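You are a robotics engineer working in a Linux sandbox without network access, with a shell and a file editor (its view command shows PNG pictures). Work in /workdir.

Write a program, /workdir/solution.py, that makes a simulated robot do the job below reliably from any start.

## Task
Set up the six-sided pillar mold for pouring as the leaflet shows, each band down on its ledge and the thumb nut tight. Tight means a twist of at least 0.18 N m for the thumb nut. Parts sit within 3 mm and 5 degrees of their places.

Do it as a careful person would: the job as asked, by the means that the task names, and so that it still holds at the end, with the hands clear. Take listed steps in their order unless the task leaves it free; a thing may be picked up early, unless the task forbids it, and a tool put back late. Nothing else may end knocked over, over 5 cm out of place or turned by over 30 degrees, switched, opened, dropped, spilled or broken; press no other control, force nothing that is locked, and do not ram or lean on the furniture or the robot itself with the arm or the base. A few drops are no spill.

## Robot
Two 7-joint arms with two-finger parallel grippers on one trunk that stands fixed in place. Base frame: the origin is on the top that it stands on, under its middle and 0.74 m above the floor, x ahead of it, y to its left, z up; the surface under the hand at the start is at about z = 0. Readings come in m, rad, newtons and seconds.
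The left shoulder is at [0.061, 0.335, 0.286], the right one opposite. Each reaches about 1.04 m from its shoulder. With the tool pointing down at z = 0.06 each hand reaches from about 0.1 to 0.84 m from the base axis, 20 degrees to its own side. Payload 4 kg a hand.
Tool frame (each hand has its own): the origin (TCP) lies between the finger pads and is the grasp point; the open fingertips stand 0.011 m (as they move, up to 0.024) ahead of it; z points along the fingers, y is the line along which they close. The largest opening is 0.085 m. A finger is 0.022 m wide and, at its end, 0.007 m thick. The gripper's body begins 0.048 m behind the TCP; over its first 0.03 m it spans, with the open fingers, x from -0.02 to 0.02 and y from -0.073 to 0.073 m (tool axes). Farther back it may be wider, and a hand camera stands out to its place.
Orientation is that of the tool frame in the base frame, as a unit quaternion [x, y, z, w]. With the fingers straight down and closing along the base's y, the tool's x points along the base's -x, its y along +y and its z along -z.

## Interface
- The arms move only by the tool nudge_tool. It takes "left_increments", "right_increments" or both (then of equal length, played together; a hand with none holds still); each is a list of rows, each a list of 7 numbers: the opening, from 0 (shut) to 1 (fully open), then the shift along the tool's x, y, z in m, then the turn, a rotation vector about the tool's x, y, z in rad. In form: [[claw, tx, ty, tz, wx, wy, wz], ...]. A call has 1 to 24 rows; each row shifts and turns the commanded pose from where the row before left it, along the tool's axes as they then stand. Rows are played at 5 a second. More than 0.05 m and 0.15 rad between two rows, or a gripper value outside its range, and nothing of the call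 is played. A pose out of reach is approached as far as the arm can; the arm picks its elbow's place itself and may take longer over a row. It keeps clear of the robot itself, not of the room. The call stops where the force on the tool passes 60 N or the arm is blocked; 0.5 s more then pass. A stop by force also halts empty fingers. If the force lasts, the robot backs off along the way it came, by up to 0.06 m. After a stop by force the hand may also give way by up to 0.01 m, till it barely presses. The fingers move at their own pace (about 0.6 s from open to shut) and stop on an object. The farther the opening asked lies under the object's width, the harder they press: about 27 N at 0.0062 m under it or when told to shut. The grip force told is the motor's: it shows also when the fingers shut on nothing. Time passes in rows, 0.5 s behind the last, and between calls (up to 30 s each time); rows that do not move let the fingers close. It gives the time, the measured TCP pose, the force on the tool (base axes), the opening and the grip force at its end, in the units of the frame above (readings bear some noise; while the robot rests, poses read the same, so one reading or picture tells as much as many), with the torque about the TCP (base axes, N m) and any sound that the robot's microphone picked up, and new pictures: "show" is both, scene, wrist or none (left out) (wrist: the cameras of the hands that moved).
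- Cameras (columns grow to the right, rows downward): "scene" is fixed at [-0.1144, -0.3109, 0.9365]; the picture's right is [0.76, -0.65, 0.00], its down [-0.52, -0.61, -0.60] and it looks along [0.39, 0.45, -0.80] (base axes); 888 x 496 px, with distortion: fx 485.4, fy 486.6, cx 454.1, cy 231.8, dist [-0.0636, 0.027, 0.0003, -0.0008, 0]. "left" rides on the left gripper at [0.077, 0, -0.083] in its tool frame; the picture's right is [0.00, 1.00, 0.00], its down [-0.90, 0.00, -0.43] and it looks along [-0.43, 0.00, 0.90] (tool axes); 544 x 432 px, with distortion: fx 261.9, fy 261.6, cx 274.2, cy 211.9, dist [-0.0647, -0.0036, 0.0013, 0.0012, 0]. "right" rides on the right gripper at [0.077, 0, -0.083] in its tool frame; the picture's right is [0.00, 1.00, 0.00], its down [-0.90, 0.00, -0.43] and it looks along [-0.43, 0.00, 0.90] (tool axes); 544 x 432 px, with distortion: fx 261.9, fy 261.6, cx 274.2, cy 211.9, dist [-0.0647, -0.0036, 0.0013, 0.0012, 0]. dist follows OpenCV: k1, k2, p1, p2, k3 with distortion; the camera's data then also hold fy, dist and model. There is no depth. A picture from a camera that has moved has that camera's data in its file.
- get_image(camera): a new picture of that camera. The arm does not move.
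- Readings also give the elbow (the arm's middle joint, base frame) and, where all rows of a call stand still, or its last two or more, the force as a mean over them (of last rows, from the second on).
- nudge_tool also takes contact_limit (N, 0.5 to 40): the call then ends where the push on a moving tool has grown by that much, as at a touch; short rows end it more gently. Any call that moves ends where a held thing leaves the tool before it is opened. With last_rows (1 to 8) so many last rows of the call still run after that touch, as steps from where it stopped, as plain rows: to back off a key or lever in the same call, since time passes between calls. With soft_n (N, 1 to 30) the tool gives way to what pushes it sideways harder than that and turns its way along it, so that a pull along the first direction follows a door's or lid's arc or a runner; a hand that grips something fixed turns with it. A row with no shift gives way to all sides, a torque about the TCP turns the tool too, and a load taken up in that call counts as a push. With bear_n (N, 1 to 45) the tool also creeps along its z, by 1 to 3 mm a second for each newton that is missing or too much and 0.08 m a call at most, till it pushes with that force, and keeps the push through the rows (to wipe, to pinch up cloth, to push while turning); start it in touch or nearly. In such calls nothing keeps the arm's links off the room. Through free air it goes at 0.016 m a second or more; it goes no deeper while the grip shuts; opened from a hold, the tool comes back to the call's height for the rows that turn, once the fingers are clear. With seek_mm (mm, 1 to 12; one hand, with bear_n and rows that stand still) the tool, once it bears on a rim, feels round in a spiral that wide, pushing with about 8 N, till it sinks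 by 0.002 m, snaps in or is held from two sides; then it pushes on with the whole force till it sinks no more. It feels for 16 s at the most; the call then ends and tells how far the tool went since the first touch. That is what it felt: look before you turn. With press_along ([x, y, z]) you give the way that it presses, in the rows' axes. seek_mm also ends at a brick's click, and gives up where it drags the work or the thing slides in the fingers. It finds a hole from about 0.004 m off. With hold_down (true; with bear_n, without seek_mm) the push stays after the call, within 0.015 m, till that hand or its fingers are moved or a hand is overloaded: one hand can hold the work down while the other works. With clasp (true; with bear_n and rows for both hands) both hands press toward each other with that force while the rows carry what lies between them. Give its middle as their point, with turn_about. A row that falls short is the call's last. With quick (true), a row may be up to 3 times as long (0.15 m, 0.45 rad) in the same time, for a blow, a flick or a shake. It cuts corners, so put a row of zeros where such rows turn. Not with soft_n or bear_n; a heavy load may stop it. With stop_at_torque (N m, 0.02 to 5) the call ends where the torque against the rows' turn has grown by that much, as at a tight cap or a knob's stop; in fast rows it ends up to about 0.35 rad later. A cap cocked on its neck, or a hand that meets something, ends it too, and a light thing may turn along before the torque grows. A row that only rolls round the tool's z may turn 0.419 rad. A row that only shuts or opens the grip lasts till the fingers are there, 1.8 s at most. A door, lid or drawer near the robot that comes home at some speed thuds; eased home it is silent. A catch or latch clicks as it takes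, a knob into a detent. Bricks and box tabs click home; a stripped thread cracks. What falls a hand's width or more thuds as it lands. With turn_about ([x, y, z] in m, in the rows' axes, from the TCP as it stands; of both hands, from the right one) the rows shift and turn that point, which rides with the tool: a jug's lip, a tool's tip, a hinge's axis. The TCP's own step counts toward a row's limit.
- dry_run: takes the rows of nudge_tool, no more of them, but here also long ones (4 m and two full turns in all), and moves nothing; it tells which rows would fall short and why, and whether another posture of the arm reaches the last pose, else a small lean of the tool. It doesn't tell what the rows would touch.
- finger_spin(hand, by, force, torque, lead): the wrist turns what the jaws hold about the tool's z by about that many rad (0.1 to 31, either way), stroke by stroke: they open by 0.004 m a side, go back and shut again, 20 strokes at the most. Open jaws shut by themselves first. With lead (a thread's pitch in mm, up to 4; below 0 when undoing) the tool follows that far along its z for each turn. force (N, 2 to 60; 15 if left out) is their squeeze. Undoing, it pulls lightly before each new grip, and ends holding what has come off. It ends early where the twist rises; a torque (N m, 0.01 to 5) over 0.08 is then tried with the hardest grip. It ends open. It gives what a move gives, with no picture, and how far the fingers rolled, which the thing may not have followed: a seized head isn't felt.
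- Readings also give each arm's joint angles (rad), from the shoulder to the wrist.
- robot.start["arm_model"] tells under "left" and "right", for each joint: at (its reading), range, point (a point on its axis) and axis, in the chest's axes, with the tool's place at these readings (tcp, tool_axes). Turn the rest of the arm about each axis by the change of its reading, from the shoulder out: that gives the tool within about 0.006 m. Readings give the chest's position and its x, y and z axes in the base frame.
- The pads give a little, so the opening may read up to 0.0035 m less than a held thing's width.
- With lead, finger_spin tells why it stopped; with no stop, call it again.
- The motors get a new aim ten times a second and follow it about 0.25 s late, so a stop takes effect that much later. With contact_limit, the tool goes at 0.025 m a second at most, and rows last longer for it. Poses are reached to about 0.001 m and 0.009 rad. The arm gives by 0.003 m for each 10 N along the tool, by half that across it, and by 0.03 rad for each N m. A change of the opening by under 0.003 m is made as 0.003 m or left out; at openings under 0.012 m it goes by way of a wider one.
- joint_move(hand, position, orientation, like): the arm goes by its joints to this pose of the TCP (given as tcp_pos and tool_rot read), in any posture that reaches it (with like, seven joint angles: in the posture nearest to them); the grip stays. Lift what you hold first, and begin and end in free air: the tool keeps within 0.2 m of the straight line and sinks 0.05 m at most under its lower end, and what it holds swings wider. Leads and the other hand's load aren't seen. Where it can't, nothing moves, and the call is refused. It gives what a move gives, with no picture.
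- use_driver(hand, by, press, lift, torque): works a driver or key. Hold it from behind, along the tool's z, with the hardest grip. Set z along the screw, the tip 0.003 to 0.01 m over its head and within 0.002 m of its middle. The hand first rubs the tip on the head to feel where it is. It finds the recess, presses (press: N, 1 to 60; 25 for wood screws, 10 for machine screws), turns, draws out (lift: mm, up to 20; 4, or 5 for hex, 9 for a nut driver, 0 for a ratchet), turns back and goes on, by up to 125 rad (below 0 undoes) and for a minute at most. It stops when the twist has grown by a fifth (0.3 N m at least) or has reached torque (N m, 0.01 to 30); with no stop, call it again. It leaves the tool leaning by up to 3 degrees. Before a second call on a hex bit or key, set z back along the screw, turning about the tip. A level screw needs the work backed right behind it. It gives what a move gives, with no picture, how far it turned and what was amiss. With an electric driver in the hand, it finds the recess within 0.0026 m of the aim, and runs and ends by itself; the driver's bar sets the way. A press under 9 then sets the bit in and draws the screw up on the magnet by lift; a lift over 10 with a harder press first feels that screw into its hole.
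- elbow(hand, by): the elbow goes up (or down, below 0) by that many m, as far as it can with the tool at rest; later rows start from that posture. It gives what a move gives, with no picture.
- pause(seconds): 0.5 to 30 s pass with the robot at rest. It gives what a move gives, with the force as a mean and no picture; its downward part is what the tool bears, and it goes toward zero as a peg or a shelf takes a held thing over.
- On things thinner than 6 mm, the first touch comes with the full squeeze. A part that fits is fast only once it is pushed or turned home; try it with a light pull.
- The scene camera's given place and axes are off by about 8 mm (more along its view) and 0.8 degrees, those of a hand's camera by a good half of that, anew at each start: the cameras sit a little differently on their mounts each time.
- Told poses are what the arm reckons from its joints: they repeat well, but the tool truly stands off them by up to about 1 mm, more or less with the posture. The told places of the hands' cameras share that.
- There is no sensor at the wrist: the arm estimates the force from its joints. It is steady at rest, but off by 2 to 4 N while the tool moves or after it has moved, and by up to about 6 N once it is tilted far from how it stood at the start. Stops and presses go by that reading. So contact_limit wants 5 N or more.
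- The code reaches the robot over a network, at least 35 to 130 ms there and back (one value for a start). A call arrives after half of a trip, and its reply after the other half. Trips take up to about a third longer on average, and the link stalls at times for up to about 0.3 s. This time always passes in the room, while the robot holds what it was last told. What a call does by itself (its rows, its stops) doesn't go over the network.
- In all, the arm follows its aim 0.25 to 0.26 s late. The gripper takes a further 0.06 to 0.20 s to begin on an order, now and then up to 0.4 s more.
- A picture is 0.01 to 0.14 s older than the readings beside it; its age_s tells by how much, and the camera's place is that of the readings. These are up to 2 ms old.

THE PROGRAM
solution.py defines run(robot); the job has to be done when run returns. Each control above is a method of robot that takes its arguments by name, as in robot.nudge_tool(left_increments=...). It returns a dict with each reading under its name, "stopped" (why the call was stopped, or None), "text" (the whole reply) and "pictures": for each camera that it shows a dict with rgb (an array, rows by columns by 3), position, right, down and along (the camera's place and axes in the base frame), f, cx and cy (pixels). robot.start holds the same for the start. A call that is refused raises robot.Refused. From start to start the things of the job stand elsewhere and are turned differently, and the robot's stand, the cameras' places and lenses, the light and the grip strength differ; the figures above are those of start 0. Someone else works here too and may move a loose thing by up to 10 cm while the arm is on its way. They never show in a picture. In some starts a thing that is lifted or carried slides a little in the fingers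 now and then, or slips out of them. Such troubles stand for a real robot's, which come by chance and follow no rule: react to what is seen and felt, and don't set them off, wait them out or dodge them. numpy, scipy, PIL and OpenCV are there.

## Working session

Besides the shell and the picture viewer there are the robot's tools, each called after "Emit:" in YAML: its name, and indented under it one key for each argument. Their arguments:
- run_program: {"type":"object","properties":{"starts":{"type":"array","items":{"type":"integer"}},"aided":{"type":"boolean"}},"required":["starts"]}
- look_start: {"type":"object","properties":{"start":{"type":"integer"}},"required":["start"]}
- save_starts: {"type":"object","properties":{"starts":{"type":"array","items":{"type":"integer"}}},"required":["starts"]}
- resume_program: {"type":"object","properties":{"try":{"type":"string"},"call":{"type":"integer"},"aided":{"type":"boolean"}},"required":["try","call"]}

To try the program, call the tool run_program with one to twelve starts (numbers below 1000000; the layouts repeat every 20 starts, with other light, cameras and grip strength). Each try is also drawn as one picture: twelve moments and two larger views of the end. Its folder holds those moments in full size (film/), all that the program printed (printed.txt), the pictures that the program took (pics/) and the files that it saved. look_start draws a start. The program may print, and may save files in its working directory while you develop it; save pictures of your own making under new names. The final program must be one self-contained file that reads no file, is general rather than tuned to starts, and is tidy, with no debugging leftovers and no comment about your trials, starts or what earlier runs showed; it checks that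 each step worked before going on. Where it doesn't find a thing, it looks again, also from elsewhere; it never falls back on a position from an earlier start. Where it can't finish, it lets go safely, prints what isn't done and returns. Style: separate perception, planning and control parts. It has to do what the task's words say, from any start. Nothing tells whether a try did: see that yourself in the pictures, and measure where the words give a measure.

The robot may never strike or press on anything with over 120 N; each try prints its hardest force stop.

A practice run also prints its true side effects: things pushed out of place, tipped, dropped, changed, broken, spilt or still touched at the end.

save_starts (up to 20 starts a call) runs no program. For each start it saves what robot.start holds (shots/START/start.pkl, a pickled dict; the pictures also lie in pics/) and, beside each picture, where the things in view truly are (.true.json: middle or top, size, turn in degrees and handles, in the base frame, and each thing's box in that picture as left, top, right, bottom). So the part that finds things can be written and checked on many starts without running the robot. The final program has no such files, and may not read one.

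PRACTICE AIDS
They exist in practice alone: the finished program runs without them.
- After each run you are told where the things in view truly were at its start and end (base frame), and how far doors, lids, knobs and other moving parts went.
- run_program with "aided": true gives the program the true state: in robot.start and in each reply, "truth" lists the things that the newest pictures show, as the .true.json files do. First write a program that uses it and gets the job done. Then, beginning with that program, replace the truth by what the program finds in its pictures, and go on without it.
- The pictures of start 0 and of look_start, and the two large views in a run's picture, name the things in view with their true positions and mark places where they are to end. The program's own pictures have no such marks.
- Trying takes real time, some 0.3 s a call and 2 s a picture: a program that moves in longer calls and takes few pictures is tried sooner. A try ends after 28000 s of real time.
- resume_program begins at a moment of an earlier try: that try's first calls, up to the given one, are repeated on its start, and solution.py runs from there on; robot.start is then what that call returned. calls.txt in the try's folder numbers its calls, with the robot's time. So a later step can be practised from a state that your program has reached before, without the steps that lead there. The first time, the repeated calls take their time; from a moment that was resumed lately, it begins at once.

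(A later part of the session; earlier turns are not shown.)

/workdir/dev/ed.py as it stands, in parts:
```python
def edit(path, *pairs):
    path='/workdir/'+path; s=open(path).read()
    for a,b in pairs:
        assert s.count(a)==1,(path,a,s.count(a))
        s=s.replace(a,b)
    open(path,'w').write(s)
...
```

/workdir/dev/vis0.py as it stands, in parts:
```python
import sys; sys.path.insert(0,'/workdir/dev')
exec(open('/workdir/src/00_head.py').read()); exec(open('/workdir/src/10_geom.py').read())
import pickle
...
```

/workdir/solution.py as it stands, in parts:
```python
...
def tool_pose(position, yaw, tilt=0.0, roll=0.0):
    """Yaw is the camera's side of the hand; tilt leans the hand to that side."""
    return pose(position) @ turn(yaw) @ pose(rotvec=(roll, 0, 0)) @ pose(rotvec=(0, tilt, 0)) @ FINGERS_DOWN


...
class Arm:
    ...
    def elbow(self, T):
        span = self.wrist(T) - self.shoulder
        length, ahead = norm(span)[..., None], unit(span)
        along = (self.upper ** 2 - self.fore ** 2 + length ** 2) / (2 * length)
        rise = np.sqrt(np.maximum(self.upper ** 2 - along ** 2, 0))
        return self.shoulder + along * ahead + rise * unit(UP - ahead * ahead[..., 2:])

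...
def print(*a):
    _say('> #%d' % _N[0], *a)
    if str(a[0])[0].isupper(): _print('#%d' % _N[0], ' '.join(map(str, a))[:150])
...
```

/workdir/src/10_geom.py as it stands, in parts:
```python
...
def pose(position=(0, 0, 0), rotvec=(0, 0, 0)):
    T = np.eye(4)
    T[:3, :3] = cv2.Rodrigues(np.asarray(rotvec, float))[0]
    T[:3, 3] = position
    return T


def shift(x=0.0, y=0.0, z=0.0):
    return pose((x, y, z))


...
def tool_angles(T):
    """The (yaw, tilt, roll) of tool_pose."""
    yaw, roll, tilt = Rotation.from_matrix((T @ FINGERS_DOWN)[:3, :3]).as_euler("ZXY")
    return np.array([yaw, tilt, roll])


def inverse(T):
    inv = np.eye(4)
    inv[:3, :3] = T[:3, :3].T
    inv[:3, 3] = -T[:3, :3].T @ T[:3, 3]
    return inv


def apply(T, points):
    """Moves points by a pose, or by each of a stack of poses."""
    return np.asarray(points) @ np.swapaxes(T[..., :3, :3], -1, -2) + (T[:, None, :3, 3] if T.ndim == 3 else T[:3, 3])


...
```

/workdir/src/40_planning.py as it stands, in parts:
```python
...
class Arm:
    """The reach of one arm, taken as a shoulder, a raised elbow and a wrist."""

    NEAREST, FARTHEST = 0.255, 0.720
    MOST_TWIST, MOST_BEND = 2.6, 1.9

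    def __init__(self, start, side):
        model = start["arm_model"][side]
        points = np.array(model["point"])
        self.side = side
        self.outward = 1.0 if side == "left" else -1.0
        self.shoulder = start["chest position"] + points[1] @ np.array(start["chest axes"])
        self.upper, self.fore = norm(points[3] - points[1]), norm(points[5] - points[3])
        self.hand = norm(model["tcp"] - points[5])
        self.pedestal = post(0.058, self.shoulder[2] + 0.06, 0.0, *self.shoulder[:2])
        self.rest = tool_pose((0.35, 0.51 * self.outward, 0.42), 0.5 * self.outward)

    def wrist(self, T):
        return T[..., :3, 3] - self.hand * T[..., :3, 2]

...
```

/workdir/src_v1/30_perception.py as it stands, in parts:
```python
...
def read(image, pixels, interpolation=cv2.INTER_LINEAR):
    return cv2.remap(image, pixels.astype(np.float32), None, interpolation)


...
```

```bash
cd /workdir; cat dev/load.py dev/ed.py dev/show.py dev/tr.py; ls dev; ls runs/025_start200; cat runs/025_start200/log.txt | head -80
```

```text
import glob,pickle,sys,time
for _f in sorted(glob.glob('/workdir/src/*.py')): exec(compile(open(_f).read(),_f,'exec'))
np.set_printoptions(precision=3,suppress=True,linewidth=200)
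def sheet(ims,n,path):
    ims=list(ims)
    while len(ims)%n: ims.append(ims[0]*0)
    cv2.imwrite(path,np.vstack([np.hstack(ims[i:i+n]) for i in range(0,len(ims),n)]))
NAMES={'mold foot':FOOT,'wick pin':PIN,'mold seal':SEAL,'mold half':HALF,'wide band':WIDE_BAND,'narrow band':NARROW_BAND,'centering cap':CAP,'thumb nut':NUT,'leaflet':LEAFLET}
def true_things(truths):
    out={}
    for t in truths:
        if t['name'] in NAMES:
            k=NAMES[t['name']]; T=shift(*t['centre'][:2])@turn(t['yaw']*DEG)
            if k is HALF: T=T@shift(0,-0.0142)
            out[(t['name'],round(t['centre'][0],2),round(t['centre'][1],2))]=Thing(k,T)
    return list(out.values())
def survey(n):
    S=pickle.load(open(glob.glob(f'/workdir/runs/01[67]_start{n}/shots.pkl')[0],'rb')); M={'left':Mount(),'right':Mount()}
    P=[Picture(s,s['tcp'],M[s['hand']],s['opening']) for s in S]
    for p,s in zip(P,S): p.tag=s['tag']; p.side=s['hand']
    return P,M,true_things([t for s in S for t in s['truth']])
def draw(p,things,scale=2,gam=0.7,others=()):
    im=cv2.resize((255*(p.rgb[:,:,::-1]/255.)**gam).astype(np.uint8),None,fx=scale,fy=scale,interpolation=cv2.INTER_CUBIC); U=[]
    for t in things:
        s=Sighting(p,t,list(things)+list(others))
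        if len(s.points)==0: continue
        u=s.pixels(s.frame())[0]; U.append(u)
        for q in u: cv2.circle(im,tuple(int(v) for v in ((q+0.5)*scale-0.5)*16),10,(0,255,0) if not t.held else (255,0,255),-1,cv2.LINE_AA,4)
    return im,(np.concatenate(U)*scale if U else None)
def crop(im,u,size=400):
    c=(u.min(0)+u.max(0))/2; h=max(int((u.max(0)-u.min(0)).max()/2+20),60)
    o=cv2.getRectSubPix(im,(2*h,2*h),(float(c[0]),float(c[1]))); return cv2.resize(o,(size,size),interpolation=cv2.INTER_AREA if 2*h>size else cv2.INTER_CUBIC)
def err(a,b):
    return (a.T[:2,3]-b.T[:2,3])/MM, wrap(yaw_of(a.T)-yaw_of(b.T),a.kind.period or 1e-9)/DEG
def edit(path, *pairs):
    path='/workdir/'+path; s=open(path).read()
    for a,b in pairs:
        assert s.count(a)==1,(path,a,s.count(a))
        s=s.replace(a,b)
    open(path,'w').write(s)
def between(path,a,b,new):
    path='/workdir/'+path; s=open(path).read()
    assert s.count(a)==1,(a,s.count(a))
    i=s.index(a); j=s.index(b,i+1) if b else len(s)
    open(path,'w').write(s[:i]+new+s[j:])
exec(open('/workdir/dev/load.py').read())
S=pickle.load(open(glob.glob(f'/workdir/runs/{sys.argv[1]}*/shots.pkl')[0],'rb'))
K={k.name:k for k in NAMES.values()}
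ims=[]
for c in map(int,sys.argv[2:]):
    s=min(S,key=lambda s:abs(s['call']-c))
    p=Picture(s,s['tcp'],Mount(s['mount']),s['opening'])
    th=[Thing(K[n],T,K[n].holds[0] if h else None) for n,T,h in s['scene']]
    im,_=draw(p,th,2); cv2.putText(im,'%d %s'%(s['call'],s['tag'][-28:]),(5,20),0,0.7,(0,0,255),2)
    ims.append(im if len(sys.argv)<5 else cv2.resize(im,None,fx=0.6,fy=0.6,interpolation=cv2.INTER_AREA))
sheet(ims,min(len(ims),2 if len(ims)<5 else 3),'/workdir/dev/o.png')
exec(open('/workdir/dev/load.py').read())
S=pickle.load(open(glob.glob(f'/workdir/runs/{sys.argv[1]}*/shots.pkl')[0],'rb'))
for s in S:
    if int(sys.argv[3])<=s['call']<=int(sys.argv[4]):
        print(s['call'],s['hand'],s['tag'][-28:],s['tcp'][:3,3],np.round(tool_angles(s['tcp'])/DEG),round(s['opening'],4),[(t['centre'],t['yaw'],t['tilt']) for t in s['truth'] if sys.argv[2] in t['name']])
an2.py
cal1.py
cal_100.pkl
cal_101.pkl
cal_102.pkl
cal_103.pkl
cal_104.pkl
cal_105.pkl
cal_106.pkl
cal_107.pkl
cal_108.pkl
cal_109.pkl
cal_110.pkl
cal_111.pkl
cal_112.pkl
cal_113.pkl
cal_114.pkl
cal_115.pkl
cal_116.pkl
cal_117.pkl
cal_118.pkl
cal_119.pkl
cfg.py
cmp.py
collect.py
crops.py
d1.txt
d2.txt
dims1.py
dims2.py
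dims3.py
dims4.py
ed.py
exp1.py
exp2.py
exp3.py
exp4.py
exp5.py
exp6.py
handchk.py
lib0.py
load.py
mast.py
o.png
o1.png
old
shapes0.py
sheet.py
show.py
sur.py
t1.py
t10.py
t11.py
t12.py
t13.py
t2.py
t3.py
t4.py
t5.py
t6.py
t7.py
t8.py
t9.py
tail.py
tr.py
vis0.py
z.py
calls.txt
film
film.png
log.txt
pics
printed.txt
shots.pkl
solution.py
   #52 grasp ('left', 'wick pin', 2, array([2., 8., 0.]), array([0.263, 0.391, 0.107]))
   #54 track wick pin True [260.4 389.3] 2.7 agr 0.73
   #56 track wick pin True [260.4 389.4] 2.9 agr 0.73
   #56 track wick pin True [260.4 389.3] 2.8 agr 0.78
   #61 feel left [ 0.6  0.5 -0.3] F [ 0.6 -0.3  0.3]
   #68 load wick pin True agr 0.77 open 0.0047 drift [0. 0. 0.] [0. 0. 0.]
   #70 SOUND heard: thud
> #71 Test drop wick pin 3 19 [0.292 0.364 0.219]
> #71 Setback: test drop.
> #73 Setback: the wick pin is not in the hand.
   #83 found ['wick pin'] [('wick pin', array([0.199, 0.437, 0.013]), 100, np.float64(0.58))]
   #90 found ['wick pin'] [('wick pin', array([0.199, 0.435, 0.013]), 100, np.float64(0.58))]
   #90 grasp ('left', 'wick pin', 0, array([151.,  24.,  30.]), array([0.175, 0.459, 0.03 ]))
   #92 track wick pin True [256.3 410.3] 66.1 agr 0.57
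   #95 track wick pin True [256.2 410.1] 65.7 agr 0.48
   #95 track wick pin True [256.2 409.8] 65.9 agr 0.57
   #100 feel left [1.1 0.4 2.3] F [2.9 0.  6.6]
   #107 load wick pin True agr 0.51 open 0.0047 drift [0. 0. 0.] [0. 0. 0.]
   #109 SOUND heard: thud
   #109 nudge_tool stopped: stopped in row 24 (left hand): the held thing left the tool; the commanded pose is now the measured one [ 2.2 -3.  -0.9]
> #109 Setback: the left hand was stopped: stopped in row 24 (left hand): the held thing left the tool; the commanded pose is now the measured one.
> #111 Setback: the wick pin is not in the hand.
   #121 found ['wick pin'] []
   #150 found ['wick pin', 'seal', 'mold half', 'mold half', 'wide band', 'narrow band', 'centering cap', 'thumb nut'] [('wide band', array([0.16 , 0.138, 0.008]), 0, np.float64(0.76)), ('narrow band', array([ 0.238, -0.21 ,  0.008]), 0, np.float64(0.77)), ('thumb nut', array([0.191, 0.053, 0.01 ]), 0, np.float64(0.82)), ('seal', array([0.364, 0.416, 0.012]), 0, np.float64(0.75)), ('centering cap', array([ 0.37 , -0.275,  0.008]), 0, np.float64(0.58)), ('mold half', array([0.146, 0.212, 0.055]), 0, np.float64(0.37)), ('mold half', array([0.333, 0.236, 0.055]), 0, np.float64(0.34))]
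   #184 found ['wick pin', 'seal', 'mold half', 'mold half', 'wide band', 'narrow band', 'centering cap', 'thumb nut'] [('wide band', array([0.16 , 0.138, 0.008]), 0, np.float64(0.77)), ('narrow band', array([ 0.238, -0.211,  0.008]), 0, np.float64(0.78)), ('thumb nut', array([0.191, 0.052, 0.01 ]), 0, np.float64(0.84)), ('seal', array([0.364, 0.416, 0.012]), 0, np.float64(0.75)), ('centering cap', array([ 0.37 , -0.275,  0.008]), 0, np.float64(0.54)), ('mold half', array([0.333, 0.236, 0.055]), 0, np.float64(0.36)), ('mold half', array([0.145, 0.212, 0.055]), 0, np.float64(0.33))]
   #214 found ['wick pin', 'seal', 'mold half', 'mold half', 'wide band', 'narrow band', 'centering cap', 'thumb nut'] [('wide band', array([0.16 , 0.138, 0.008]), 0, np.float64(0.78)), ('narrow band', array([ 0.238, -0.211,  0.008]), 0, np.float64(0.79)), ('thumb nut', array([0.191, 0.052, 0.01 ]), 0, np.float64(0.86)), ('seal', array([0.364, 0.416, 0.012]), 0, np.float64(0.75)), ('centering cap', array([ 0.37 , -0.275,  0.008]), 0, np.float64(0.55)), ('mold half', array([0.333, 0.236, 0.055]), 0, np.float64(0.38)), ('mold half', array([0.145, 0.212, 0.055]), 0, np.float64(0.34))]
   #244 found ['wick pin', 'seal', 'mold half', 'mold half', 'wide band', 'narrow band', 'centering cap', 'thumb nut'] [('wide band', array([0.16 , 0.138, 0.008]), 0, np.float64(0.77)), ('narrow band', array([ 0.238, -0.211,  0.008]), 0, np.float64(0.78)), ('thumb nut', array([0.19 , 0.052, 0.01 ]), 0, np.float64(0.84)), ('seal', array([0.364, 0.416, 0.012]), 0, np.float64(0.75)), ('centering cap', array([ 0.37 , -0.275,  0.008]), 0, np.float64(0.55)), ('mold half', array([0.333, 0.236, 0.055]), 0, np.float64(0.38)), ('mold half', array([0.143, 0.212, 0.055]), 0, np.float64(0.33))]
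   #274 found ['wick pin', 'seal', 'mold half', 'mold half', 'wide band', 'narrow band', 'centering cap', 'thumb nut'] [('wide band', array([0.16 , 0.138, 0.008]), 0, np.float64(0.76)), ('narrow band', array([ 0.239, -0.211,  0.008]), 0, np.float64(0.77)), ('thumb nut', array([0.191, 0.052, 0.01 ]), 0, np.float64(0.82)), ('seal', array([0.364, 0.416, 0.012]), 0, np.float64(0.76)), ('centering cap', array([ 0.37 , -0.275,  0.008]), 0, np.float64(0.58)), ('mold half', array([0.145, 0.212, 0.055]), 0, np.float64(0.37)), ('mold half', array([0.332, 0.236, 0.055]), 0, np.float64(0.34))]
   #306 found ['wick pin', 'seal', 'mold half', 'mold half', 'wide band', 'narrow band', 'centering cap', 'thumb nut'] [('wide band', array([0.159, 0.139, 0.008]), 0, np.float64(0.76)), ('narrow band', array([ 0.237, -0.21 ,  0.008]), 0, np.float64(0.78)), ('thumb nut', array([0.191, 0.053, 0.01 ]), 0, np.float64(0.83)), ('seal', array([0.364, 0.416, 0.012]), 0, np.float64(0.75)), ('centering cap', array([ 0.369, -0.275,  0.008]), 0, np.float64(0.54)), ('mold half', array([0.332, 0.236, 0.055]), 0, np.float64(0.36)), ('mold half', array([0.144, 0.212, 0.055]), 0, np.float64(0.32))]
   #336 found ['wick pin', 'seal', 'mold half', 'mold half', 'wide band', 'narrow band', 'centering cap', 'thumb nut'] [('wide band', array([0.16 , 0.138, 0.008]), 0, np.float64(0.78)), ('narrow band', array([ 0.238, -0.211,  0.008]), 0, np.float64(0.78)), ('thumb nut', array([0.191, 0.053, 0.01 ]), 0, np.float64(0.86)), ('seal', array([0.364, 0.416, 0.012]), 0, np.float64(0.75)), ('centering cap', array([ 0.37 , -0.275,  0.008]), 0, np.float64(0.55)), ('mold half', array([0.333, 0.236, 0.055]), 0, np.float64(0.38)), ('mold half', array([0.145, 0.212, 0.055]), 0, np.float64(0.34))]
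   #368 found ['wick pin', 'seal', 'mold half', 'mold half', 'wide band', 'narrow band', 'centering cap', 'thumb nut'] [('wide band', array([0.16 , 0.138, 0.008]), 0, np.float64(0.77)), ('narrow band', array([ 0.238, -0.211,  0.008]), 0, np.float64(0.78)), ('thumb nut', array([0.191, 0.052, 0.01 ]), 0, np.float64(0.85)), ('seal', array([0.364, 0.416, 0.012]), 0, np.float64(0.75)), ('centering cap', array([ 0.37 , -0.275,  0.008]), 0, np.float64(0.54)), ('mold half', array([0.333, 0.236, 0.055]), 0, np.float64(0.38)), ('mold half', array([0.144, 0.212, 0.055]), 0, np.float64(0.34))]
   #398 found ['wick pin', 'seal', 'mold half', 'mold half', 'wide band', 'narrow band', 'centering cap', 'thumb nut'] [('wide band', array([0.16 , 0.139, 0.008]), 0, np.float64(0.75)), ('narrow band', array([ 0.238, -0.21 ,  0.008]), 0, np.float64(0.77)), ('thumb nut', array([0.191, 0.053, 0.01 ]), 0, np.float64(0.82)), ('seal', array([0.364, 0.416, 0.012]), 0, np.float64(0.75)), ('centering cap', array([ 0.37 , -0.274,  0.008]), 0, np.float64(0.58)), ('mold half', array([0.146, 0.212, 0.055]), 0, np.float64(0.37)), ('mold half', array([0.333, 0.236, 0.055]), 0, np.float64(0.33))]
   #430 found ['wick pin', 'seal', 'mold half', 'mold half', 'wide band', 'narrow band', 'centering cap', 'thumb nut'] [('wide band', array([0.16 , 0.138, 0.008]), 0, np.float64(0.76)), ('narrow band', array([ 0.238, -0.21 ,  0.008]), 0, np.float64(0.78)), ('thumb nut', array([0.191, 0.053, 0.01 ]), 0, np.float64(0.83)), ('seal', array([0.364, 0.416, 0.012]), 0, np.float64(0.75)), ('centering cap', array([ 0.37 , -0.275,  0.008]), 0, np.float64(0.54)), ('mold half', array([0.332, 0.236, 0.055]), 0, np.float64(0.36)), ('mold half', array([0.144, 0.212, 0.055]), 0, np.float64(0.32))]
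   #461 found ['wick pin', 'seal', 'mold half', 'mold half', 'wide band', 'narrow band', 'centering cap', 'thumb nut'] [('wide band', array([0.16 , 0.138, 0.008]), 0, np.float64(0.78)), ('narrow band', array([ 0.237, -0.211,  0.008]), 0, np.float64(0.78)), ('thumb nut', array([0.19 , 0.053, 0.01 ]), 0, np.float64(0.86)), ('seal', array([0.364, 0.416, 0.012]), 0, np.float64(0.75)), ('centering cap', array([ 0.369, -0.275,  0.008]), 0, np.float64(0.56)), ('mold half', array([0.333, 0.236, 0.055]), 0, np.float64(0.39)), ('mold half', array([0.145, 0.213, 0.055]), 0, np.float64(0.34))]
   #492 found ['wick pin', 'seal', 'mold half', 'mold half', 'wide band', 'narrow band', 'centering cap', 'thumb nut'] [('wide band', array([0.16 , 0.138, 0.008]), 0, np.float64(0.77)), ('narrow band', array([ 0.238, -0.211,  0.008]), 0, np.float64(0.78)), ('thumb nut', array([0.191, 0.052, 0.01 ]), 0, np.float64(0.85)), ('seal', array([0.364, 0.416, 0.012]), 0, np.float64(0.75)), ('centering cap', array([ 0.37 , -0.275,  0.008]), 0, np.float64(0.56)), ('mold half', array([0.333, 0.236, 0.055]), 0, np.float64(0.39)), ('mold half', array([0.144, 0.212, 0.055]), 0, np.float64(0.34))]
   #523 found ['wick pin', 'seal', 'mold half', 'mold half', 'wide band', 'narrow band', 'centering cap', 'thumb nut'] [('wide band', array([0.161, 0.138, 0.008]), 0, np.float64(0.76)), ('narrow band', array([ 0.238, -0.21 ,  0.008]), 0, np.float64(0.76)), ('thumb nut', array([0.191, 0.053, 0.01 ]), 0, np.float64(0.82)), ('seal', array([0.365, 0.416, 0.012]), 0, np.float64(0.76)), ('centering cap', array([ 0.37 , -0.274,  0.008]), 0, np.float64(0.57)), ('mold half', array([0.146, 0.212, 0.055]), 0, np.float64(0.37)), ('mold half', array([0.333, 0.236, 0.055]), 0, np.float64(0.33))]
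   #553 found ['wick pin', 'seal', 'mold half', 'mold half', 'wide band', 'narrow band', 'centering cap', 'thumb nut'] [('wide band', array([0.16 , 0.138, 0.008]), 0, np.float64(0.77)), ('narrow band', array([ 0.238, -0.211,  0.008]), 0, np.float64(0.78)), ('thumb nut', array([0.191, 0.052, 0.01 ]), 0, np.float64(0.84)), ('seal', array([0.364, 0.416, 0.012]), 0, np.float64(0.76)), ('centering cap', array([ 0.37 , -0.275,  0.008]), 0, np.float64(0.55)), ('mold half', array([0.332, 0.236, 0.055]), 0, np.float64(0.37)), ('mold half', array([0.144, 0.212, 0.055]), 0, np.float64(0.32))]
   #583 found ['wick pin', 'seal', 'mold half', 'mold half', 'wide band', 'narrow band', 'centering cap', 'thumb nut'] [('wide band', array([0.16 , 0.139, 0.008]), 0, np.float64(0.79)), ('narrow band', array([ 0.238, -0.211,  0.008]), 0, np.float64(0.79)), ('thumb nut', array([0.191, 0.053, 0.01 ]), 0, np.float64(0.86)), ('seal', array([0.364, 0.416, 0.012]), 0, np.float64(0.75)), ('centering cap', array([ 0.37 , -0.275,  0.008]), 0, np.float64(0.55)), ('mold half', array([0.333, 0.236, 0.055]), 0, np.float64(0.4)), ('mold half', array([0.145, 0.213, 0.055]), 0, np.float64(0.35))]
   #614 found ['wick pin', 'seal', 'mold half', 'mold half', 'wide band', 'narrow band', 'centering cap', 'thumb nut'] [('wide band', array([0.16 , 0.138, 0.008]), 0, np.float64(0.77)), ('narrow band', array([ 0.238, -0.211,  0.008]), 0, np.float64(0.77)), ('thumb nut', array([0.191, 0.052, 0.01 ]), 0, np.float64(0.85)), ('seal', array([0.364, 0.416, 0.012]), 0, np.float64(0.74)), ('centering cap', array([ 0.37 , -0.275,  0.008]), 0, np.float64(0.55)), ('mold half', array([0.333, 0.236, 0.055]), 0, np.float64(0.38)), ('mold half', array([0.144, 0.212, 0.055]), 0, np.float64(0.34))]
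   #644 found ['wick pin', 'seal', 'mold half', 'mold half', 'wide band', 'narrow band', 'centering cap', 'thumb nut'] [('wide band', array([0.16 , 0.139, 0.008]), 0, np.float64(0.76)), ('narrow band', array([ 0.239, -0.21 ,  0.008]), 0, np.float64(0.77)), ('thumb nut', array([0.191, 0.053, 0.01 ]), 0, np.float64(0.82)), ('seal', array([0.364, 0.416, 0.012]), 0, np.float64(0.75)), ('centering cap', array([ 0.37 , -0.274,  0.008]), 0, np.float64(0.58)), ('mold half', array([0.146, 0.212, 0.055]), 0, np.float64(0.37)), ('mold half', array([0.333, 0.236, 0.055]), 0, np.float64(0.33))]
   #679 found ['wick pin', 'seal', 'mold half', 'mold half', 'wide band', 'narrow band', 'centering cap', 'thumb nut'] [('wide band', array([0.16 , 0.138, 0.008]), 0, np.float64(0.76)), ('narrow band', array([ 0.238, -0.21 ,  0.008]), 0, np.float64(0.78)), ('thumb nut', array([0.191, 0.052, 0.01 ]), 0, np.float64(0.83)), ('seal', array([0.364, 0.416, 0.012]), 0, np.float64(0.76)), ('centering cap', array([ 0.37 , -0.275,  0.008]), 0, np.float64(0.54)), ('mold half', array([0.333, 0.236, 0.055]), 0, np.float64(0.35)), ('mold half', array([0.145, 0.212, 0.055]), 0, np.float64(0.32))]
   #709 found ['wick pin', 'seal', 'mold half', 'mold half', 'wide band', 'narrow band', 'centering cap', 'thumb nut'] [('wide band', array([0.16 , 0.138, 0.008]), 0, np.float64(0.78)), ('narrow band', array([ 0.238, -0.211,  0.008]), 0, np.float64(0.78)), ('thumb nut', array([0.191, 0.053, 0.01 ]), 0, np.float64(0.86)), ('seal', array([0.364, 0.416, 0.012]), 0, np.float64(0.75)), ('centering cap', array([ 0.37 , -0.275,  0.008]), 0, np.float64(0.55)), ('mold half', array([0.333, 0.236, 0.055]), 0, np.float64(0.38)), ('mold half', array([0.145, 0.213, 0.055]), 0, np.float64(0.34))]
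   #739 found ['wick pin', 'seal', 'mold half', 'mold half', 'wide band', 'narrow band', 'centering cap', 'thumb nut'] [('wide band', array([0.16 , 0.138, 0.008]), 0, np.float64(0.77)), ('narrow band', array([ 0.238, -0.211,  0.008]), 0, np.float64(0.78)), ('thumb nut', array([0.191, 0.052, 0.01 ]), 0, np.float64(0.85)), ('seal', array([0.364, 0.416, 0.012]), 0, np.float64(0.76)), ('centering cap', array([ 0.37 , -0.275,  0.008]), 0, np.float64(0.56)), ('mold half', array([0.333, 0.236, 0.055]), 0, np.float64(0.38)), ('mold half', array([0.144, 0.212, 0.055]), 0, np.float64(0.33))]
   #770 found ['wick pin', 'seal', 'mold half', 'mold half', 'wide band', 'narrow band', 'centering cap', 'thumb nut'] [('wide band', array([0.16 , 0.138, 0.008]), 0, np.float64(0.75)), ('narrow band', array([ 0.238, -0.21 ,  0.008]), 0, np.float64(0.77)), ('thumb nut', array([0.191, 0.053, 0.01 ]), 0, np.float64(0.81)), ('seal', array([0.364, 0.416, 0.012]), 0, np.float64(0.75)), ('centering cap', array([ 0.37 , -0.274,  0.008]), 0, np.float64(0.58)), ('mold half', array([0.146, 0.212, 0.055]), 0, np.float64(0.36)), ('mold half', array([0.332, 0.235, 0.055]), 0, np.float64(0.33))]
   #802 found ['wick pin', 'seal', 'mold half', 'mold half', 'wide band', 'narrow band', 'centering cap', 'thumb nut'] [('wide band', array([0.16 , 0.138, 0.008]), 0, np.float64(0.77)), ('narrow band', array([ 0.238, -0.211,  0.008]), 0, np.float64(0.78)), ('thumb nut', array([0.191, 0.052, 0.01 ]), 0, np.float64(0.84)), ('seal', array([0.364, 0.416, 0.012]), 0, np.float64(0.76)), ('centering cap', array([ 0.37 , -0.275,  0.008]), 0, np.float64(0.55)), ('mold half', array([0.333, 0.236, 0.055]), 0, np.float64(0.35)), ('mold half', array([0.144, 0.213, 0.055]), 0, np.float64(0.32))]
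> #802 Giving up: the wick pin could not be built in.
> #803 Not done: wick pin, seal, mold half, mold half, wide band, narrow band, centering cap, thumb nut
```

```bash
cd /workdir; cut -c1-210 runs/025_start202/log.txt | sed -n 1,130p
```

```text
   #52 grasp ('left', 'wick pin', 1, array([4., 0., 0.]), array([0.404, 0.207, 0.107]))
   #54 track wick pin True [403.7 206. ] 33.9 agr 0.64
   #56 track wick pin True [404.3 206.1] 33.3 agr 0.63
   #56 track wick pin True [404.  206.1] 33.6 agr 0.68
   #61 feel left [-0.3 -0.1 -0.2] F [-0.7  1.   0.1]
   #64 load wick pin True agr 0.67 open 0.0048 drift [0. 0. 0.] [0. 0. 0.]
> #67 Test drop wick pin 13 14 [0.393 0.024 0.107]
> #67 Setback: test drop.
   #70 load wick pin True agr 0.62 open 0.0048 drift [ 7.2 -0.2 -6.8] [0.1 3.8 0.2]
   #70 track foot True [392.9  24.4] -11.6 agr 0.75
   #75 feel left [ 0.7 -0.1  0.2] F [-2.5 -2.4 23.5]
   #76 load wick pin True agr 0.66 open 0.0048 drift [ 14.8   0.2 -17.9] [-0.5  6.4 -0.2]
   #76 track foot True [393.1  24.3] -11.6 agr 0.74
   #81 feel left [1.1 3.  0.2] F [-0.2 -2.7 24.9]
   #87 track foot True [392.9  24.5] -11.5 agr 0.71
> #87 wick pin: [0.2 0.8 0.8] mm, [ 0.2 -0.   0.4] degrees
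   #87 grasp ('right', 'seal', 0, array([-41.,  -0.,   0.]), array([0.312, 0.29 , 0.029]))
   #91 track seal True [312.5 289.9] 18.6 agr 0.74
   #93 track seal True [311.7 290. ] 18.6 agr 0.75
   #93 track seal True [311.8 290. ] 18.7 agr 0.78
   #98 feel left [ 0.4 -0.6 -0.4] F [ 0.7  0.8 -0.1]
   #105 load seal True agr 0.67 open 0.0384 drift [0. 0. 0.] [0. 0. 0.]
   #107 SOUND heard: thud
> #108 Test drop seal 5 20 [0.325 0.249 0.218]
> #108 Setback: test drop.
> #109 Setback: the seal is not in the hand.
   #117 found ['seal'] [('seal', array([0.425, 0.337, 0.022]), 98, np.float64(0.64))]
   #124 found ['seal'] [('seal', array([0.425, 0.337, 0.022]), 98, np.float64(0.65))]
   #124 grasp ('left', 'seal', 3, array([-98.,  46.,   0.]), array([0.423, 0.325, 0.032]))
   #127 track seal True [425.7 346.1] 170.5 agr 0.70
   #129 track seal True [425.6 346.3] 170.4 agr 0.84
   #129 track seal True [425.6 346.2] 170.5 agr 0.82
   #134 feel left [0.  1.  0.4] F [0.8 3.2 2.1]
   #141 load seal True agr 0.74 open 0.0476 drift [0. 0. 0.] [0. 0. 0.]
   #144 load seal True agr 0.85 open 0.0471 drift [0.3 0.1 0.8] [ 2.9 -1.3 -3.3]
   #148 feel left [-0.3 -0.3  3.8] F [-0.2 -0.2  7.4]
   #150 set down [ 0.32  -0.15   0.012] 0 [-95. -48.   1.]
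   #150 grasp ('left', 'seal', 0, array([-60.,   0.,   0.]), array([ 0.32 , -0.15 ,  0.029]))
   #153 track seal True [ 319.8 -151.3] -179.8 agr 0.75
   #156 track seal True [ 319.4 -150.7] -179.4 agr 0.77
   #156 track seal True [ 319.4 -150.8] -179.6 agr 0.80
   #161 feel left [-0.8 -0.3 -0.4] F [0.3 1.3 1.1]
   #167 load seal True agr 0.69 open 0.0384 drift [0. 0. 0.] [0. 0. 0.]
   #170 load seal True agr 0.66 open 0.0384 drift [-0.5  0.2  0.3] [ 0.1 -0.5 -0.2]
   #170 track foot True [392.8  23.9] -11.3 agr 0.74
   #172 feel left [ 0.2 -0.5  0.3] F [-1.4  0.3  1.2]
   #173 load seal True agr 0.65 open 0.0384 drift [-0.7  0.1  0.5] [ 0.2 -0.7 -0.3]
   #173 track foot True [392.8  24.1] -11.6 agr 0.74
   #178 feel left [-0.4  0.8  3.3] F [-1.5  1.8  5.1]
   #183 track foot True [393.   24.2] -11.5 agr 0.53
> #189 seal push: 43.9 mm left [-0.3  0.9  1.3]
> #190 seal push: 4.2 mm left [-1.8  2.  13.6]
   #196 track foot True [392.4  24.3] -11.5 agr 0.57
> #203 seal push: 8.4 mm left [-1.9 -4.2 25.3]
> #204 seal bear: 7.9 mm left [-1.9 -4.2 24.8]
> #205 seal push: 7.6 mm left [-0.9 -0.4  3.6]
> #206 seal bear: 6.8 mm left [-5.7 -4.5 26.7]
> #207 seal push: 6.6 mm left [-12.9  -8.1  48.4]
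> #208 seal bear: 6.7 mm left [-11.3  -6.5  33.1]
   #209 nudge_tool stopped: stopped in row 3 (right hand): the force on the tool passed its limit at 61 N (the readings are from after the stop); the commanded pose is now the measured one [-2.7 -1.5  3.7]
> #209 seal push: 6.6 mm left [-2.7 -1.5  3.7]
> #210 seal bear: -1.3 mm left [-8.3 -6.1 40.4]
   #216 track foot True [393.4  24.6] -11.6 agr 0.69
> #216 seal: [0.2 0.4 0.2] mm, [ 0.  -0.6 -0.1] degrees
   #216 grasp ('right', 'mold half', 0, array([84.,  0.,  0.]), array([0.254, 0.111, 0.118]))
   #219 track mold half True [277.2 108.1] 84.1 agr 0.62
   #221 track mold half True [277.2 107.8] 84.1 agr 0.66
   #221 track mold half True [277.2 107.9] 84.1 agr 0.66
   #222 feel left [-0.6  0.1 -1. ] F [ 1.1 -0.6 -0.8]
   #229 load mold half True agr 0.63 open 0.0028 drift [0. 0. 0.] [0. 0. 0.]
   #231 SOUND heard: thud
> #232 Test drop mold half 11 12 [0.376 0.02  0.212]
> #232 Setback: test drop.
> #233 Setback: the mold half is not in the hand.
   #238 track foot True [393.4  24.6] -11.7 agr 0.60
   #238 track foot True [393.4  24.6] -11.8 agr 0.60
   #242 track foot True [394.1  24.4] -11.4 agr 0.60
> #242 mold half: [ 0.3  0.2 19.9] mm, [ 0.1 -0.3 -0.1] degrees
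> #242 Setback: the mold half is not seated.
   #242 grasp ('left', 'mold half', 0, array([72.,  0.,  0.]), array([0.326, 0.449, 0.118]))
   #246 track mold half True [348. 441.] 71.2 agr 0.72
   #251 track mold half True [348.  441.1] 71.2 agr 0.73
   #251 track mold half True [348.  441.1] 71.2 agr 0.75
   #256 feel left [-0.1  0.5  0.3] F [1.1 1.4 0.9]
   #263 load mold half True agr 0.67 open 0.0028 drift [0. 0. 0.] [0. 0. 0.]
   #267 load mold half True agr 0.70 open 0.0028 drift [ 0.4 -0.  -1. ] [ 0.  -0.1 -0.1]
   #267 track foot True [392.7  23.9] -11.2 agr 0.51
   #269 feel left [-0.2  0.6  0.2] F [ 0.6  2.6 -0.4]
   #270 load mold half True agr 0.63 open 0.0028 drift [ 0.4  0.7 -1.7] [-0.4 -0.3 -0.1]
   #270 track foot True [393.1  24.7] -11.7 agr 0.39
   #275 feel left [1.  1.1 0.9] F [1.1 4.7 2.1]
   #276 feel left [1.1 0.1 0.4] F [2.6 2.7 1.3]
   #277 feel left [ 2.1 -0.4 15.4] F [-0.2  2.4  1.9]
> #277 The mold half stopped 13.4 mm high.
   #279 feel left [ 0.7 -0.3 -0.5] F [ 0.2  2.2 -0.9]
   #280 load mold half True agr 0.62 open 0.0028 drift [ 0.1  0.  -1.7] [-0.  -0.5  0. ]
   #280 track foot True [392.9  24. ] -11.4 agr 0.37
   #285 feel left [0.5 1.6 0.2] F [0.6 5.1 2.3]
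   #286 feel left [1.5 0.4 0.2] F [2.  5.6 2.1]
   #287 feel left [ 1.5  0.2 15.6] F [1.  4.  1.8]
> #287 The mold half stopped 13.6 mm high.
   #289 feel left [-0.2 -1.   0.9] F [-0.1  1.8  0.5]
   #290 load mold half True agr 0.62 open 0.0028 drift [-1.   0.  -1.9] [-0.  -1.2  0.1]
   #290 track foot True [392.8  24.4] -11.3 agr 0.36
   #295 feel left [ 0.2  1.  -0. ] F [ 0.8  2.6 -0.6]
   #296 feel left [ 0.  -0.9  1.1] F [ 1.2  2.  -0.6]
   #297 feel left [ 1.  -0.9 15.5] F [0.2 1.3 1.5]
> #297 The mold half stopped 13.5 mm high.
   #299 feel left [ 0.4 -0.3 -0.6] F [0.2 1.3 0.7]
   #300 load mold half True agr 0.61 open 0.0028 drift [-1.2 -0.  -1.8] [-0.  -1.2  0.1]
   #300 track foot True [392.4  24.3] -11.3 agr 0.35
   #305 feel left [0.5 1.1 1.4] F [1.3 3.8 2.9]
   #306 feel left [ 0.7  1.  -0.7] F [1.4 4.5 1.7]
   #307 feel left [ 1.1  0.6 15.5] F [1.1 3.7 1.2]
> #307 The mold half stopped 13.4 mm high.
   #309 feel left [ 0.4 -0.2 -0.4] F [-0.3  0.2 -0.5]
   #310 load mold half True agr 0.61 open 0.0028 drift [-1.9 -0.  -1.9] [-0.  -1.6  0.1]
   #310 track foot True [393.   24.3] -11.6 agr 0.37
   #315 feel left [ 0.1  1.1 -0.1] F [-0.2  2.4  0. ]
   #316 feel left [ 0.4 -0.6  1. ] F [0.8 2.7 0.2]
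   #317 feel left [ 0.6 -0.6 15.6] F [0.1 2.9 1.3]
> #317 The mold half stopped 13.5 mm high.
   #319 feel left [ 0.3  0.1 -0.4] F [-0.5  1.1 -0.5]
   #320 load mold half True agr 0.62 open 0.0028 drift [-2.2 -0.  -1.8] [ 0.  -1.8  0. ]
   #320 track foot True [393.1  24.3] -11.7 agr 0.36
   #325 feel left [1.3 0.9 0. ] F [0.9 3.8 1.2]
   #326 feel left [ 0.2  0.5 -0.5] F [1.  4.5 0.9]
   #327 feel left [ 1.   0.2 15.3] F [0. 4. 0.]
> #327 The mold half stopped 13.3 mm high.
   #329 feel left [ 0.2 -0.5 -0.5] F [-0.5  1.4 -0.3]
```

```bash
cd /workdir; sed -n 196,222p runs/025_start202/calls.txt | cut -c1-260; cat runs/025_start202/printed.txt | tail -20 | cut -c1-300
```

```text
196 371.2 s nudge_tool
197 373.1 s nudge_tool
198 373.9 s nudge_tool
199 374.7 s nudge_tool
200 375.5 s nudge_tool
201 376.2 s nudge_tool
202 381.6 s nudge_tool
203 384.2 s nudge_tool
204 387.6 s nudge_tool
205 389.1 s nudge_tool
206 392.5 s nudge_tool
207 393.6 s nudge_tool
208 397.0 s nudge_tool
209 398.6 s nudge_tool
210 402.0 s nudge_tool
211 403.5 s nudge_tool
212 405.6 s nudge_tool
213 407.7 s nudge_tool
214 408.5 s nudge_tool
215 411.9 s nudge_tool
216 412.7 s nudge_tool
217 418.9 s nudge_tool
218 420.6 s elbow
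219 421.4 s nudge_tool
220 423.0 s nudge_tool
221 423.8 s nudge_tool
222 426.1 s nudge_tool
#394 Setback: the left hand did not get to its place.
#400 Setback: the left hand did not get to its place.
#406 Setback: the left hand did not get to its place.
#415 Setback: the left hand did not get to its place.
#421 Setback: the left hand did not get to its place.
#427 Setback: the left hand did not get to its place.
#433 Setback: the left hand did not get to its place.
#437 Setback: the left hand was stopped: stopped in row 4 (left hand): the held thing left the tool; the commanded pose is now the measured one.
#443 Setback: the left hand did not get to its place.
#449 Setback: the left hand did not get to its place.
#455 Setback: the left hand did not get to its place.
#464 Setback: the left hand did not get to its place.
#470 Setback: the left hand did not get to its place.
#476 Setback: the left hand did not get to its place.
#482 Setback: the left hand did not get to its place.
#491 Setback: the left hand did not get to its place.
#497 Setback: the left hand did not get to its place.
#503 Setback: the left hand did not get to its place.
#503 Giving up: the mold half could not be built in.
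#510 Not done: mold half, mold half, wide band, narrow band, centering cap, thumb nut
```

```bash
cd /workdir; cut -c1-200 runs/025_start202/log.txt | sed -n 130,175p; python dev/tr.py 025_start202 foot 355 450 | cut -c1-160; sed -n 372,402p runs/025_start202/calls.txt | tr '\n' ';'
```

```text
   #329 feel left [ 0.2 -0.5 -0.5] F [-0.5  1.4 -0.3]
   #330 load mold half True agr 0.61 open 0.0028 drift [-2.6  0.  -1.8] [-0.  -2.1  0. ]
   #330 track foot True [392.8  24. ] -11.3 agr 0.35
   #335 feel left [0.6 1.5 0.3] F [0.7 2.9 1.2]
   #336 feel left [ 0.6  0.3 -0.2] F [ 1.4  4.1 -0.3]
   #337 feel left [ 1.5  0.1 15.2] F [ 0.1  3.  -0.5]
> #337 The mold half stopped 13.2 mm high.
   #339 feel left [ 0.5 -0.4  0.6] F [ 0.1  2.  -0.3]
   #340 load mold half True agr 0.62 open 0.0028 drift [-3.2 -0.  -1.8] [ 0.  -2.3 -0. ]
   #340 track foot True [392.9  24.2] -11.6 agr 0.35
   #345 feel left [0.7 1.9 0.8] F [1.5 4.7 1.3]
   #346 feel left [ 0.9  0.4 -0.2] F [2.9 4.  2.1]
   #347 feel left [ 1.5 -0.1 15.6] F [-1.3  1.9  2.4]
> #347 The mold half stopped 13.7 mm high.
   #349 feel left [ 0.4  0.7 -0.6] F [ 0.4  0.6 -0.5]
   #350 load mold half True agr 0.63 open 0.0028 drift [-4.9  0.  -1.8] [-0.  -3.3  0.1]
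   #350 track foot False [392.9  24.2] -11.6 agr 0.34
> #350 Setback: the foot is not where it was.
> #361 Setback: the left hand did not get to its place.
> #367 Setback: the left hand did not get to its place.
> #373 Setback: the left hand did not get to its place.
> #379 Setback: the left hand did not get to its place.
> #388 Setback: the left hand did not get to its place.
> #394 Setback: the left hand did not get to its place.
> #400 Setback: the left hand did not get to its place.
> #406 Setback: the left hand did not get to its place.
> #415 Setback: the left hand did not get to its place.
> #421 Setback: the left hand did not get to its place.
> #427 Setback: the left hand did not get to its place.
> #433 Setback: the left hand did not get to its place.
   #437 SOUND heard: thud
   #437 nudge_tool stopped: stopped in row 4 (left hand): the held thing left the tool; the commanded pose is now the measured one [-0.6  1.4  1.1]
> #437 Setback: the left hand was stopped: stopped in row 4 (left hand): the held thing left the tool; the commanded pose is now the measured one.
> #443 Setback: the left hand did not get to its place.
> #449 Setback: the left hand did not get to its place.
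> #455 Setback: the left hand did not get to its place.
> #464 Setback: the left hand did not get to its place.
> #470 Setback: the left hand did not get to its place.
> #476 Setback: the left hand did not get to its place.
> #482 Setback: the left hand did not get to its place.
> #491 Setback: the left hand did not get to its place.
> #497 Setback: the left hand did not get to its place.
> #503 Setback: the left hand did not get to its place.
> #503 Giving up: the mold half could not be built in.
> #510 Not done: mold half, mold half, wide band, narrow band, centering cap, thumb nut
355 left ey look_round look_from look [0.319 0.439 0.351] [65. -0.  1.] 0.0028 [([0.393, 0.024, 0.015], -72.0, 0)]
382 left ey look_round look_from look [0.32 0.44 0.35] [65. -0. -0.] 0.0028 [([0.393, 0.024, 0.015], -72.0, 0)]
409 left ey look_round look_from look [0.32 0.44 0.35] [65.  0.  0.] 0.0028 [([0.393, 0.024, 0.015], -72.0, 0)]
436 left ey look_round look_from look [0.32 0.44 0.35] [65. -0.  0.] 0.0028 [([0.393, 0.024, 0.015], -72.0, 0)]
372 613.8 s nudge_tool;373 614.6 s nudge_tool;374 615.4 s nudge_tool;375 616.2 s elbow;376 617.0 s nudge_tool;377 617.8 s nudge_tool;378 618.6 s nudge_tool;379 619.4 s nudge_tool;380 620.8 s nudge_tool;381 622.4 s elbow;382 623.1 s nudge_tool;383 625.0 s nudge_tool;384 625.9 s elbow;385 626.6 s nudge_tool;386 627.4 s nudge_tool;387 628.2 s nudge_tool;388 629.0 s nudge_tool;389 629.8 s nudge_tool;390 630.7 s elbow;391 631.5 s nudge_tool;392 632.3 s nudge_tool;393 633.1 s nudge_tool;394 633.9 s nudge_tool;395 634.7 s nudge_tool;396 635.6 s elbow;397 636.4 s nudge_tool;398 637.2 s nudge_tool;399 638.0 s nudge_tool;400 638.8 s nudge_tool;401 639.5 s nudge_tool;402 640.4 s elbow;
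```

```bash
cd /workdir; cat src/*.py > solution.py; cat >> solution.py <<'E'

def run(robot):
    np.set_printoptions(precision=3, suppress=True, linewidth=200)
    s = robot.start
    print(s['text'][:900])
    print(s.get('arm_model', {}).get('left', {}).get('range'))
    def show(r): print(np.array(r['left_joint angles']), r['left_elbow'], r['left_tcp_pos'], r['stopped'])
    show(s)
    r = robot.elbow(hand='left', by=0.3); show(r); print(r['text'][:300])
    T = tool_pose((0.35, 0.45, 0.40), 0.5)
    try:
        r = robot.joint_move(hand='left', position=[float(x) for x in T[:3, 3]], orientation=[float(x) for x in Rotation.from_matrix(T[:3, :3]).as_quat()], like=[-0.4, 0.0, 0.0, 1.5, 0.0, 1.5, 0.0]); show(r); print(r['text'][:300])
    except robot.Refused as e: print(e)
E
python - <<'E'
import pickle,glob
s=pickle.load(open(glob.glob('/workdir/shots/*/start.pkl')[0],'rb'))
import numpy as np
np.set_printoptions(precision=3,suppress=True,linewidth=200)
for side in ('left','right'):
    for k,v in s['arm_model'][side].items(): print(side,k,np.array(v).tolist() if k in('range','at') else '')
E
```

```text
left at [0.29583, 0.38973, -0.38345, 1.3631, 0.14486, 1.41494, 2.46667]
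left range [[-3.05433, 3.05433], [-2.19911, 2.19911], [-3.05433, 3.05433], [0.03491, 2.53073], [-3.05433, 3.05433], [-2.04204, 2.04204], [-3.05433, 3.05433]]
left point 
left axis 
left slides 
left tcp 
left tool_axes 
right at [0.52971, 0.66898, 1.1397, 1.44723, -0.60895, 1.40883, -2.51956]
right range [[-3.05433, 3.05433], [-2.19911, 2.19911], [-3.05433, 3.05433], [0.03491, 2.53073], [-3.05433, 3.05433], [-2.04204, 2.04204], [-3.05433, 3.05433]]
right point 
right axis 
right slides 
right tcp 
right tool_axes 
```

Emit:
resume_program:
  try: "025_start202"
  call: 361
  aided: true

```text
start 202: the program ran to its end; ended at 606 s after 2 calls; force stops 1, the hardest at 61 N; side effects: hm half2 is still touched; picture: runs/026_start202/film.png
truly, at the start (base frame, m): mold foot middle [0.393, 0.024, 0.015], turned -71.0 degrees; wick pin middle [0.404, 0.206, 0.064], turned 93.0 degrees; mold seal middle [0.313, 0.289, 0.012], turned -161.0 degrees; mold half middle [0.262, 0.11, 0.055], turned 84.0 degrees; mold half middle [0.334, 0.446, 0.055], turned 71.0 degrees; wide band middle [0.246, -0.013, 0.008], turned 2.0 degrees; narrow band middle [0.111, -0.028, 0.008], turned -36.0 degrees; centering cap middle [0.474, -0.166, 0.008], turned 177.0 degrees; thumb nut middle [0.151, 0.102, 0.01], turned 83.0 degrees; leaflet middle [0.613, 0.158, 0.133], turned -93.0 degrees
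truly, at the end (base frame, m): mold foot middle [0.393, 0.024, 0.015], turned -72.0 degrees; wick pin middle [0.393, 0.025, 0.078], turned -11.0 degrees; mold seal middle [0.394, 0.025, 0.029], turned -131.0 degrees; mold half middle [0.364, 0.006, 0.076], turned 112.0 degrees; mold half middle [0.478, 0.406, 0.285], turned 64.0 degrees; wide band middle [0.246, -0.013, 0.008], turned 2.0 degrees; narrow band middle [0.111, -0.028, 0.008], turned -36.0 degrees; centering cap middle [0.474, -0.166, 0.008], turned 177.0 degrees; thumb nut middle [0.151, 0.102, 0.01], turned 83.0 degrees; leaflet middle [0.613, 0.158, 0.133], turned -93.0 degrees
time_s: 604.9
left_tcp_pos: [0.4713, 0.4115, 0.3476]
left_tool_rot: [0.848, 0.531, 0.006, 0.001]
left_force: [0.4, 0.8, -0.6]
left_torque: [-0.13, -0.03, 0.07]
left_opening: 0.0028
left_finger_force: 38.4
left_joint angles: [0.581, 0.976, 2.08, 1.466, 2.178, -2.04, -3.067]
left_elbow: [0.3619, 0.1491, 0.517]
left hand out of reach, approached as far as the arm can: row 1 (row 1: joint 6, 7 at its end (1 is at the shoulder); short by 0.015 m and 0.017 rad)
right_tcp_pos: [0.3508, -0.5106, 0.4188]
right_tool_rot: [0.969, -0.246, -0.001, 0.0]
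right_force: [0.9, -1.2, -1.2]
right_torque: [0.05, 0.27, 0.03]
right_opening: 0.0851
right_finger_force: 0.2
right_joint angles: [-0.237, 0.065, 0.354, 1.438, -0.023, 1.646, 0.091]
right_elbow: [0.087, -0.342, 0.706]
left joints allow a turn about the tool's z of: [6.283, 0.0]
chest position: [0.0001, 0.0, 0.2859]
chest axes: [[1.0, 0.0, 0.0], [0.0, 1
[[-3.05433, 3.05433], [-2.19911, 2.19911], [-3.05433, 3.05433], [0.03491, 2.53073], [-3.05433, 3.05433], [-2.04204, 2.04204], [-3.05433, 3.05433]]
[ 0.581  0.976  2.08   1.466  2.178 -2.04  -3.067] [0.3619, 0.1491, 0.517] [0.4713, 0.4115, 0.3476] None
[ 0.581  0.976  2.08   1.466  2.178 -2.04  -3.067] [0.3619, 0.1491, 0.517] [0.4712, 0.4114, 0.3477] None
time_s: 605.7
left_tcp_pos: [0.4712, 0.4114, 0.3477]
left_tool_rot: [0.848, 0.531, 0.006, 0.001]
left_force: [0.5, 0.8, -0.6]
left_torque: [-0.12, -0.03, 0.07]
left_opening: 0.0028
left_finger_force: 37.8
left_joint angles: [0.581, 0.976, 2.08, 1.466, 2.178, -2.04, -3.067]
left_elbow: [0.3619, 0.149
it found no way there; nothing moved
```

```bash
cd /workdir; python - <<'E'
exec(open('dev/ed.py').read())
edit('src/40_planning.py',
('''    MOST_TWIST, MOST_BEND = 2.6, 1.9
''','''    MOST_TWIST, MOST_BEND = 2.6, 1.9
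    EASY_JOINTS = np.array([0.0, 0.1, 0.0, 1.45, 0.0, 1.6, 0.0])    # elbow up, fingers down
'''),
('''        model = start["arm_model"][side]
        points = np.array(model["point"])
''','''        self.model = model = start["arm_model"][side]
        self.chest = placed(start["chest position"], start["chest axes"])
        points = np.array(model["point"])
'''),
('''start["chest position"] + points[1] @ np.array(start["chest axes"])''','''apply(self.chest, points[1])'''),
('''    def wrist(self, T):
''','''    def tool_at(self, joints):
        T = self.chest
        for point, axis, change in zip(self.model["point"], self.model["axis"], joints - self.model["at"]):
            T = T @ shift(*point) @ pose(rotvec=change * np.array(axis)) @ inverse(shift(*point))
        return T @ placed(self.model["tcp"], self.model["tool_axes"])

    def wrist(self, T):
'''))
edit('src/10_geom.py',
('''def shift(x=0.0''','''def placed(position, axes):
    return pose(position, Rotation.from_matrix(np.transpose(axes)).as_rotvec())


def shift(x=0.0'''))
E
cat > dev/t14.py <<'E'
exec(open('/workdir/dev/load.py').read())
s=pickle.load(open(glob.glob('/workdir/shots/*/start.pkl')[0],'rb'))
for side in ('left','right'):
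    a=Arm(s,side); print(a.upper,a.fore,a.hand)
    T=a.tool_at(np.array(s[side+'_joint angles'])); print(T[:3,3],s[side+'_tcp_pos'],Rotation.from_matrix(T[:3,:3]).as_quat(),s[side+'_tool_rot'])
    T=a.tool_at(a.EASY_JOINTS); print(T[:3,3],tool_angles(T))
a=Arm(s,'left')
for q in np.linspace([0.581,0.976,2.08,1.466,2.178,-2.04,-3.067],a.EASY_JOINTS,9):
    T=a.tool_at(q); print(T[:3,3],T[:3,2])
E
python dev/t14.py
```

```text
0.4208290626846012 0.3144336177955532 0.3095002100160838
[0.452 0.09  0.319] [0.4514, 0.0899, 0.3189] [-0.     1.    -0.     0.001] [0.001, 1.0, 0.0, 0.001]
[0.414 0.329 0.402] [-0.     0.008  0.   ]
0.4208302032886898 0.3144468476547348 0.3095005492725336
[ 0.549 -0.38   0.249] [0.5487, -0.3795, 0.2488] [0.001 1.    0.    0.002] [0.0, 1.0, 0.0, 0.001]
[ 0.414 -0.329  0.402] [-0.     0.008 -0.   ]
[0.472 0.412 0.348] [ 0.013  0.004 -1.   ]
[0.61  0.477 0.349] [ 0.419  0.056 -0.906]
[0.729 0.52  0.41 ] [ 0.769  0.105 -0.63 ]
[0.782 0.575 0.497] [ 0.915  0.262 -0.306]
[0.765 0.641 0.543] [ 0.849  0.506 -0.153]
[0.707 0.672 0.517] [ 0.672  0.684 -0.284]
[0.635 0.621 0.447] [ 0.484  0.635 -0.602]
[0.545 0.489 0.394] [ 0.28   0.349 -0.894]
[0.414 0.329 0.402] [-0.008  0.    -1.   ]
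```

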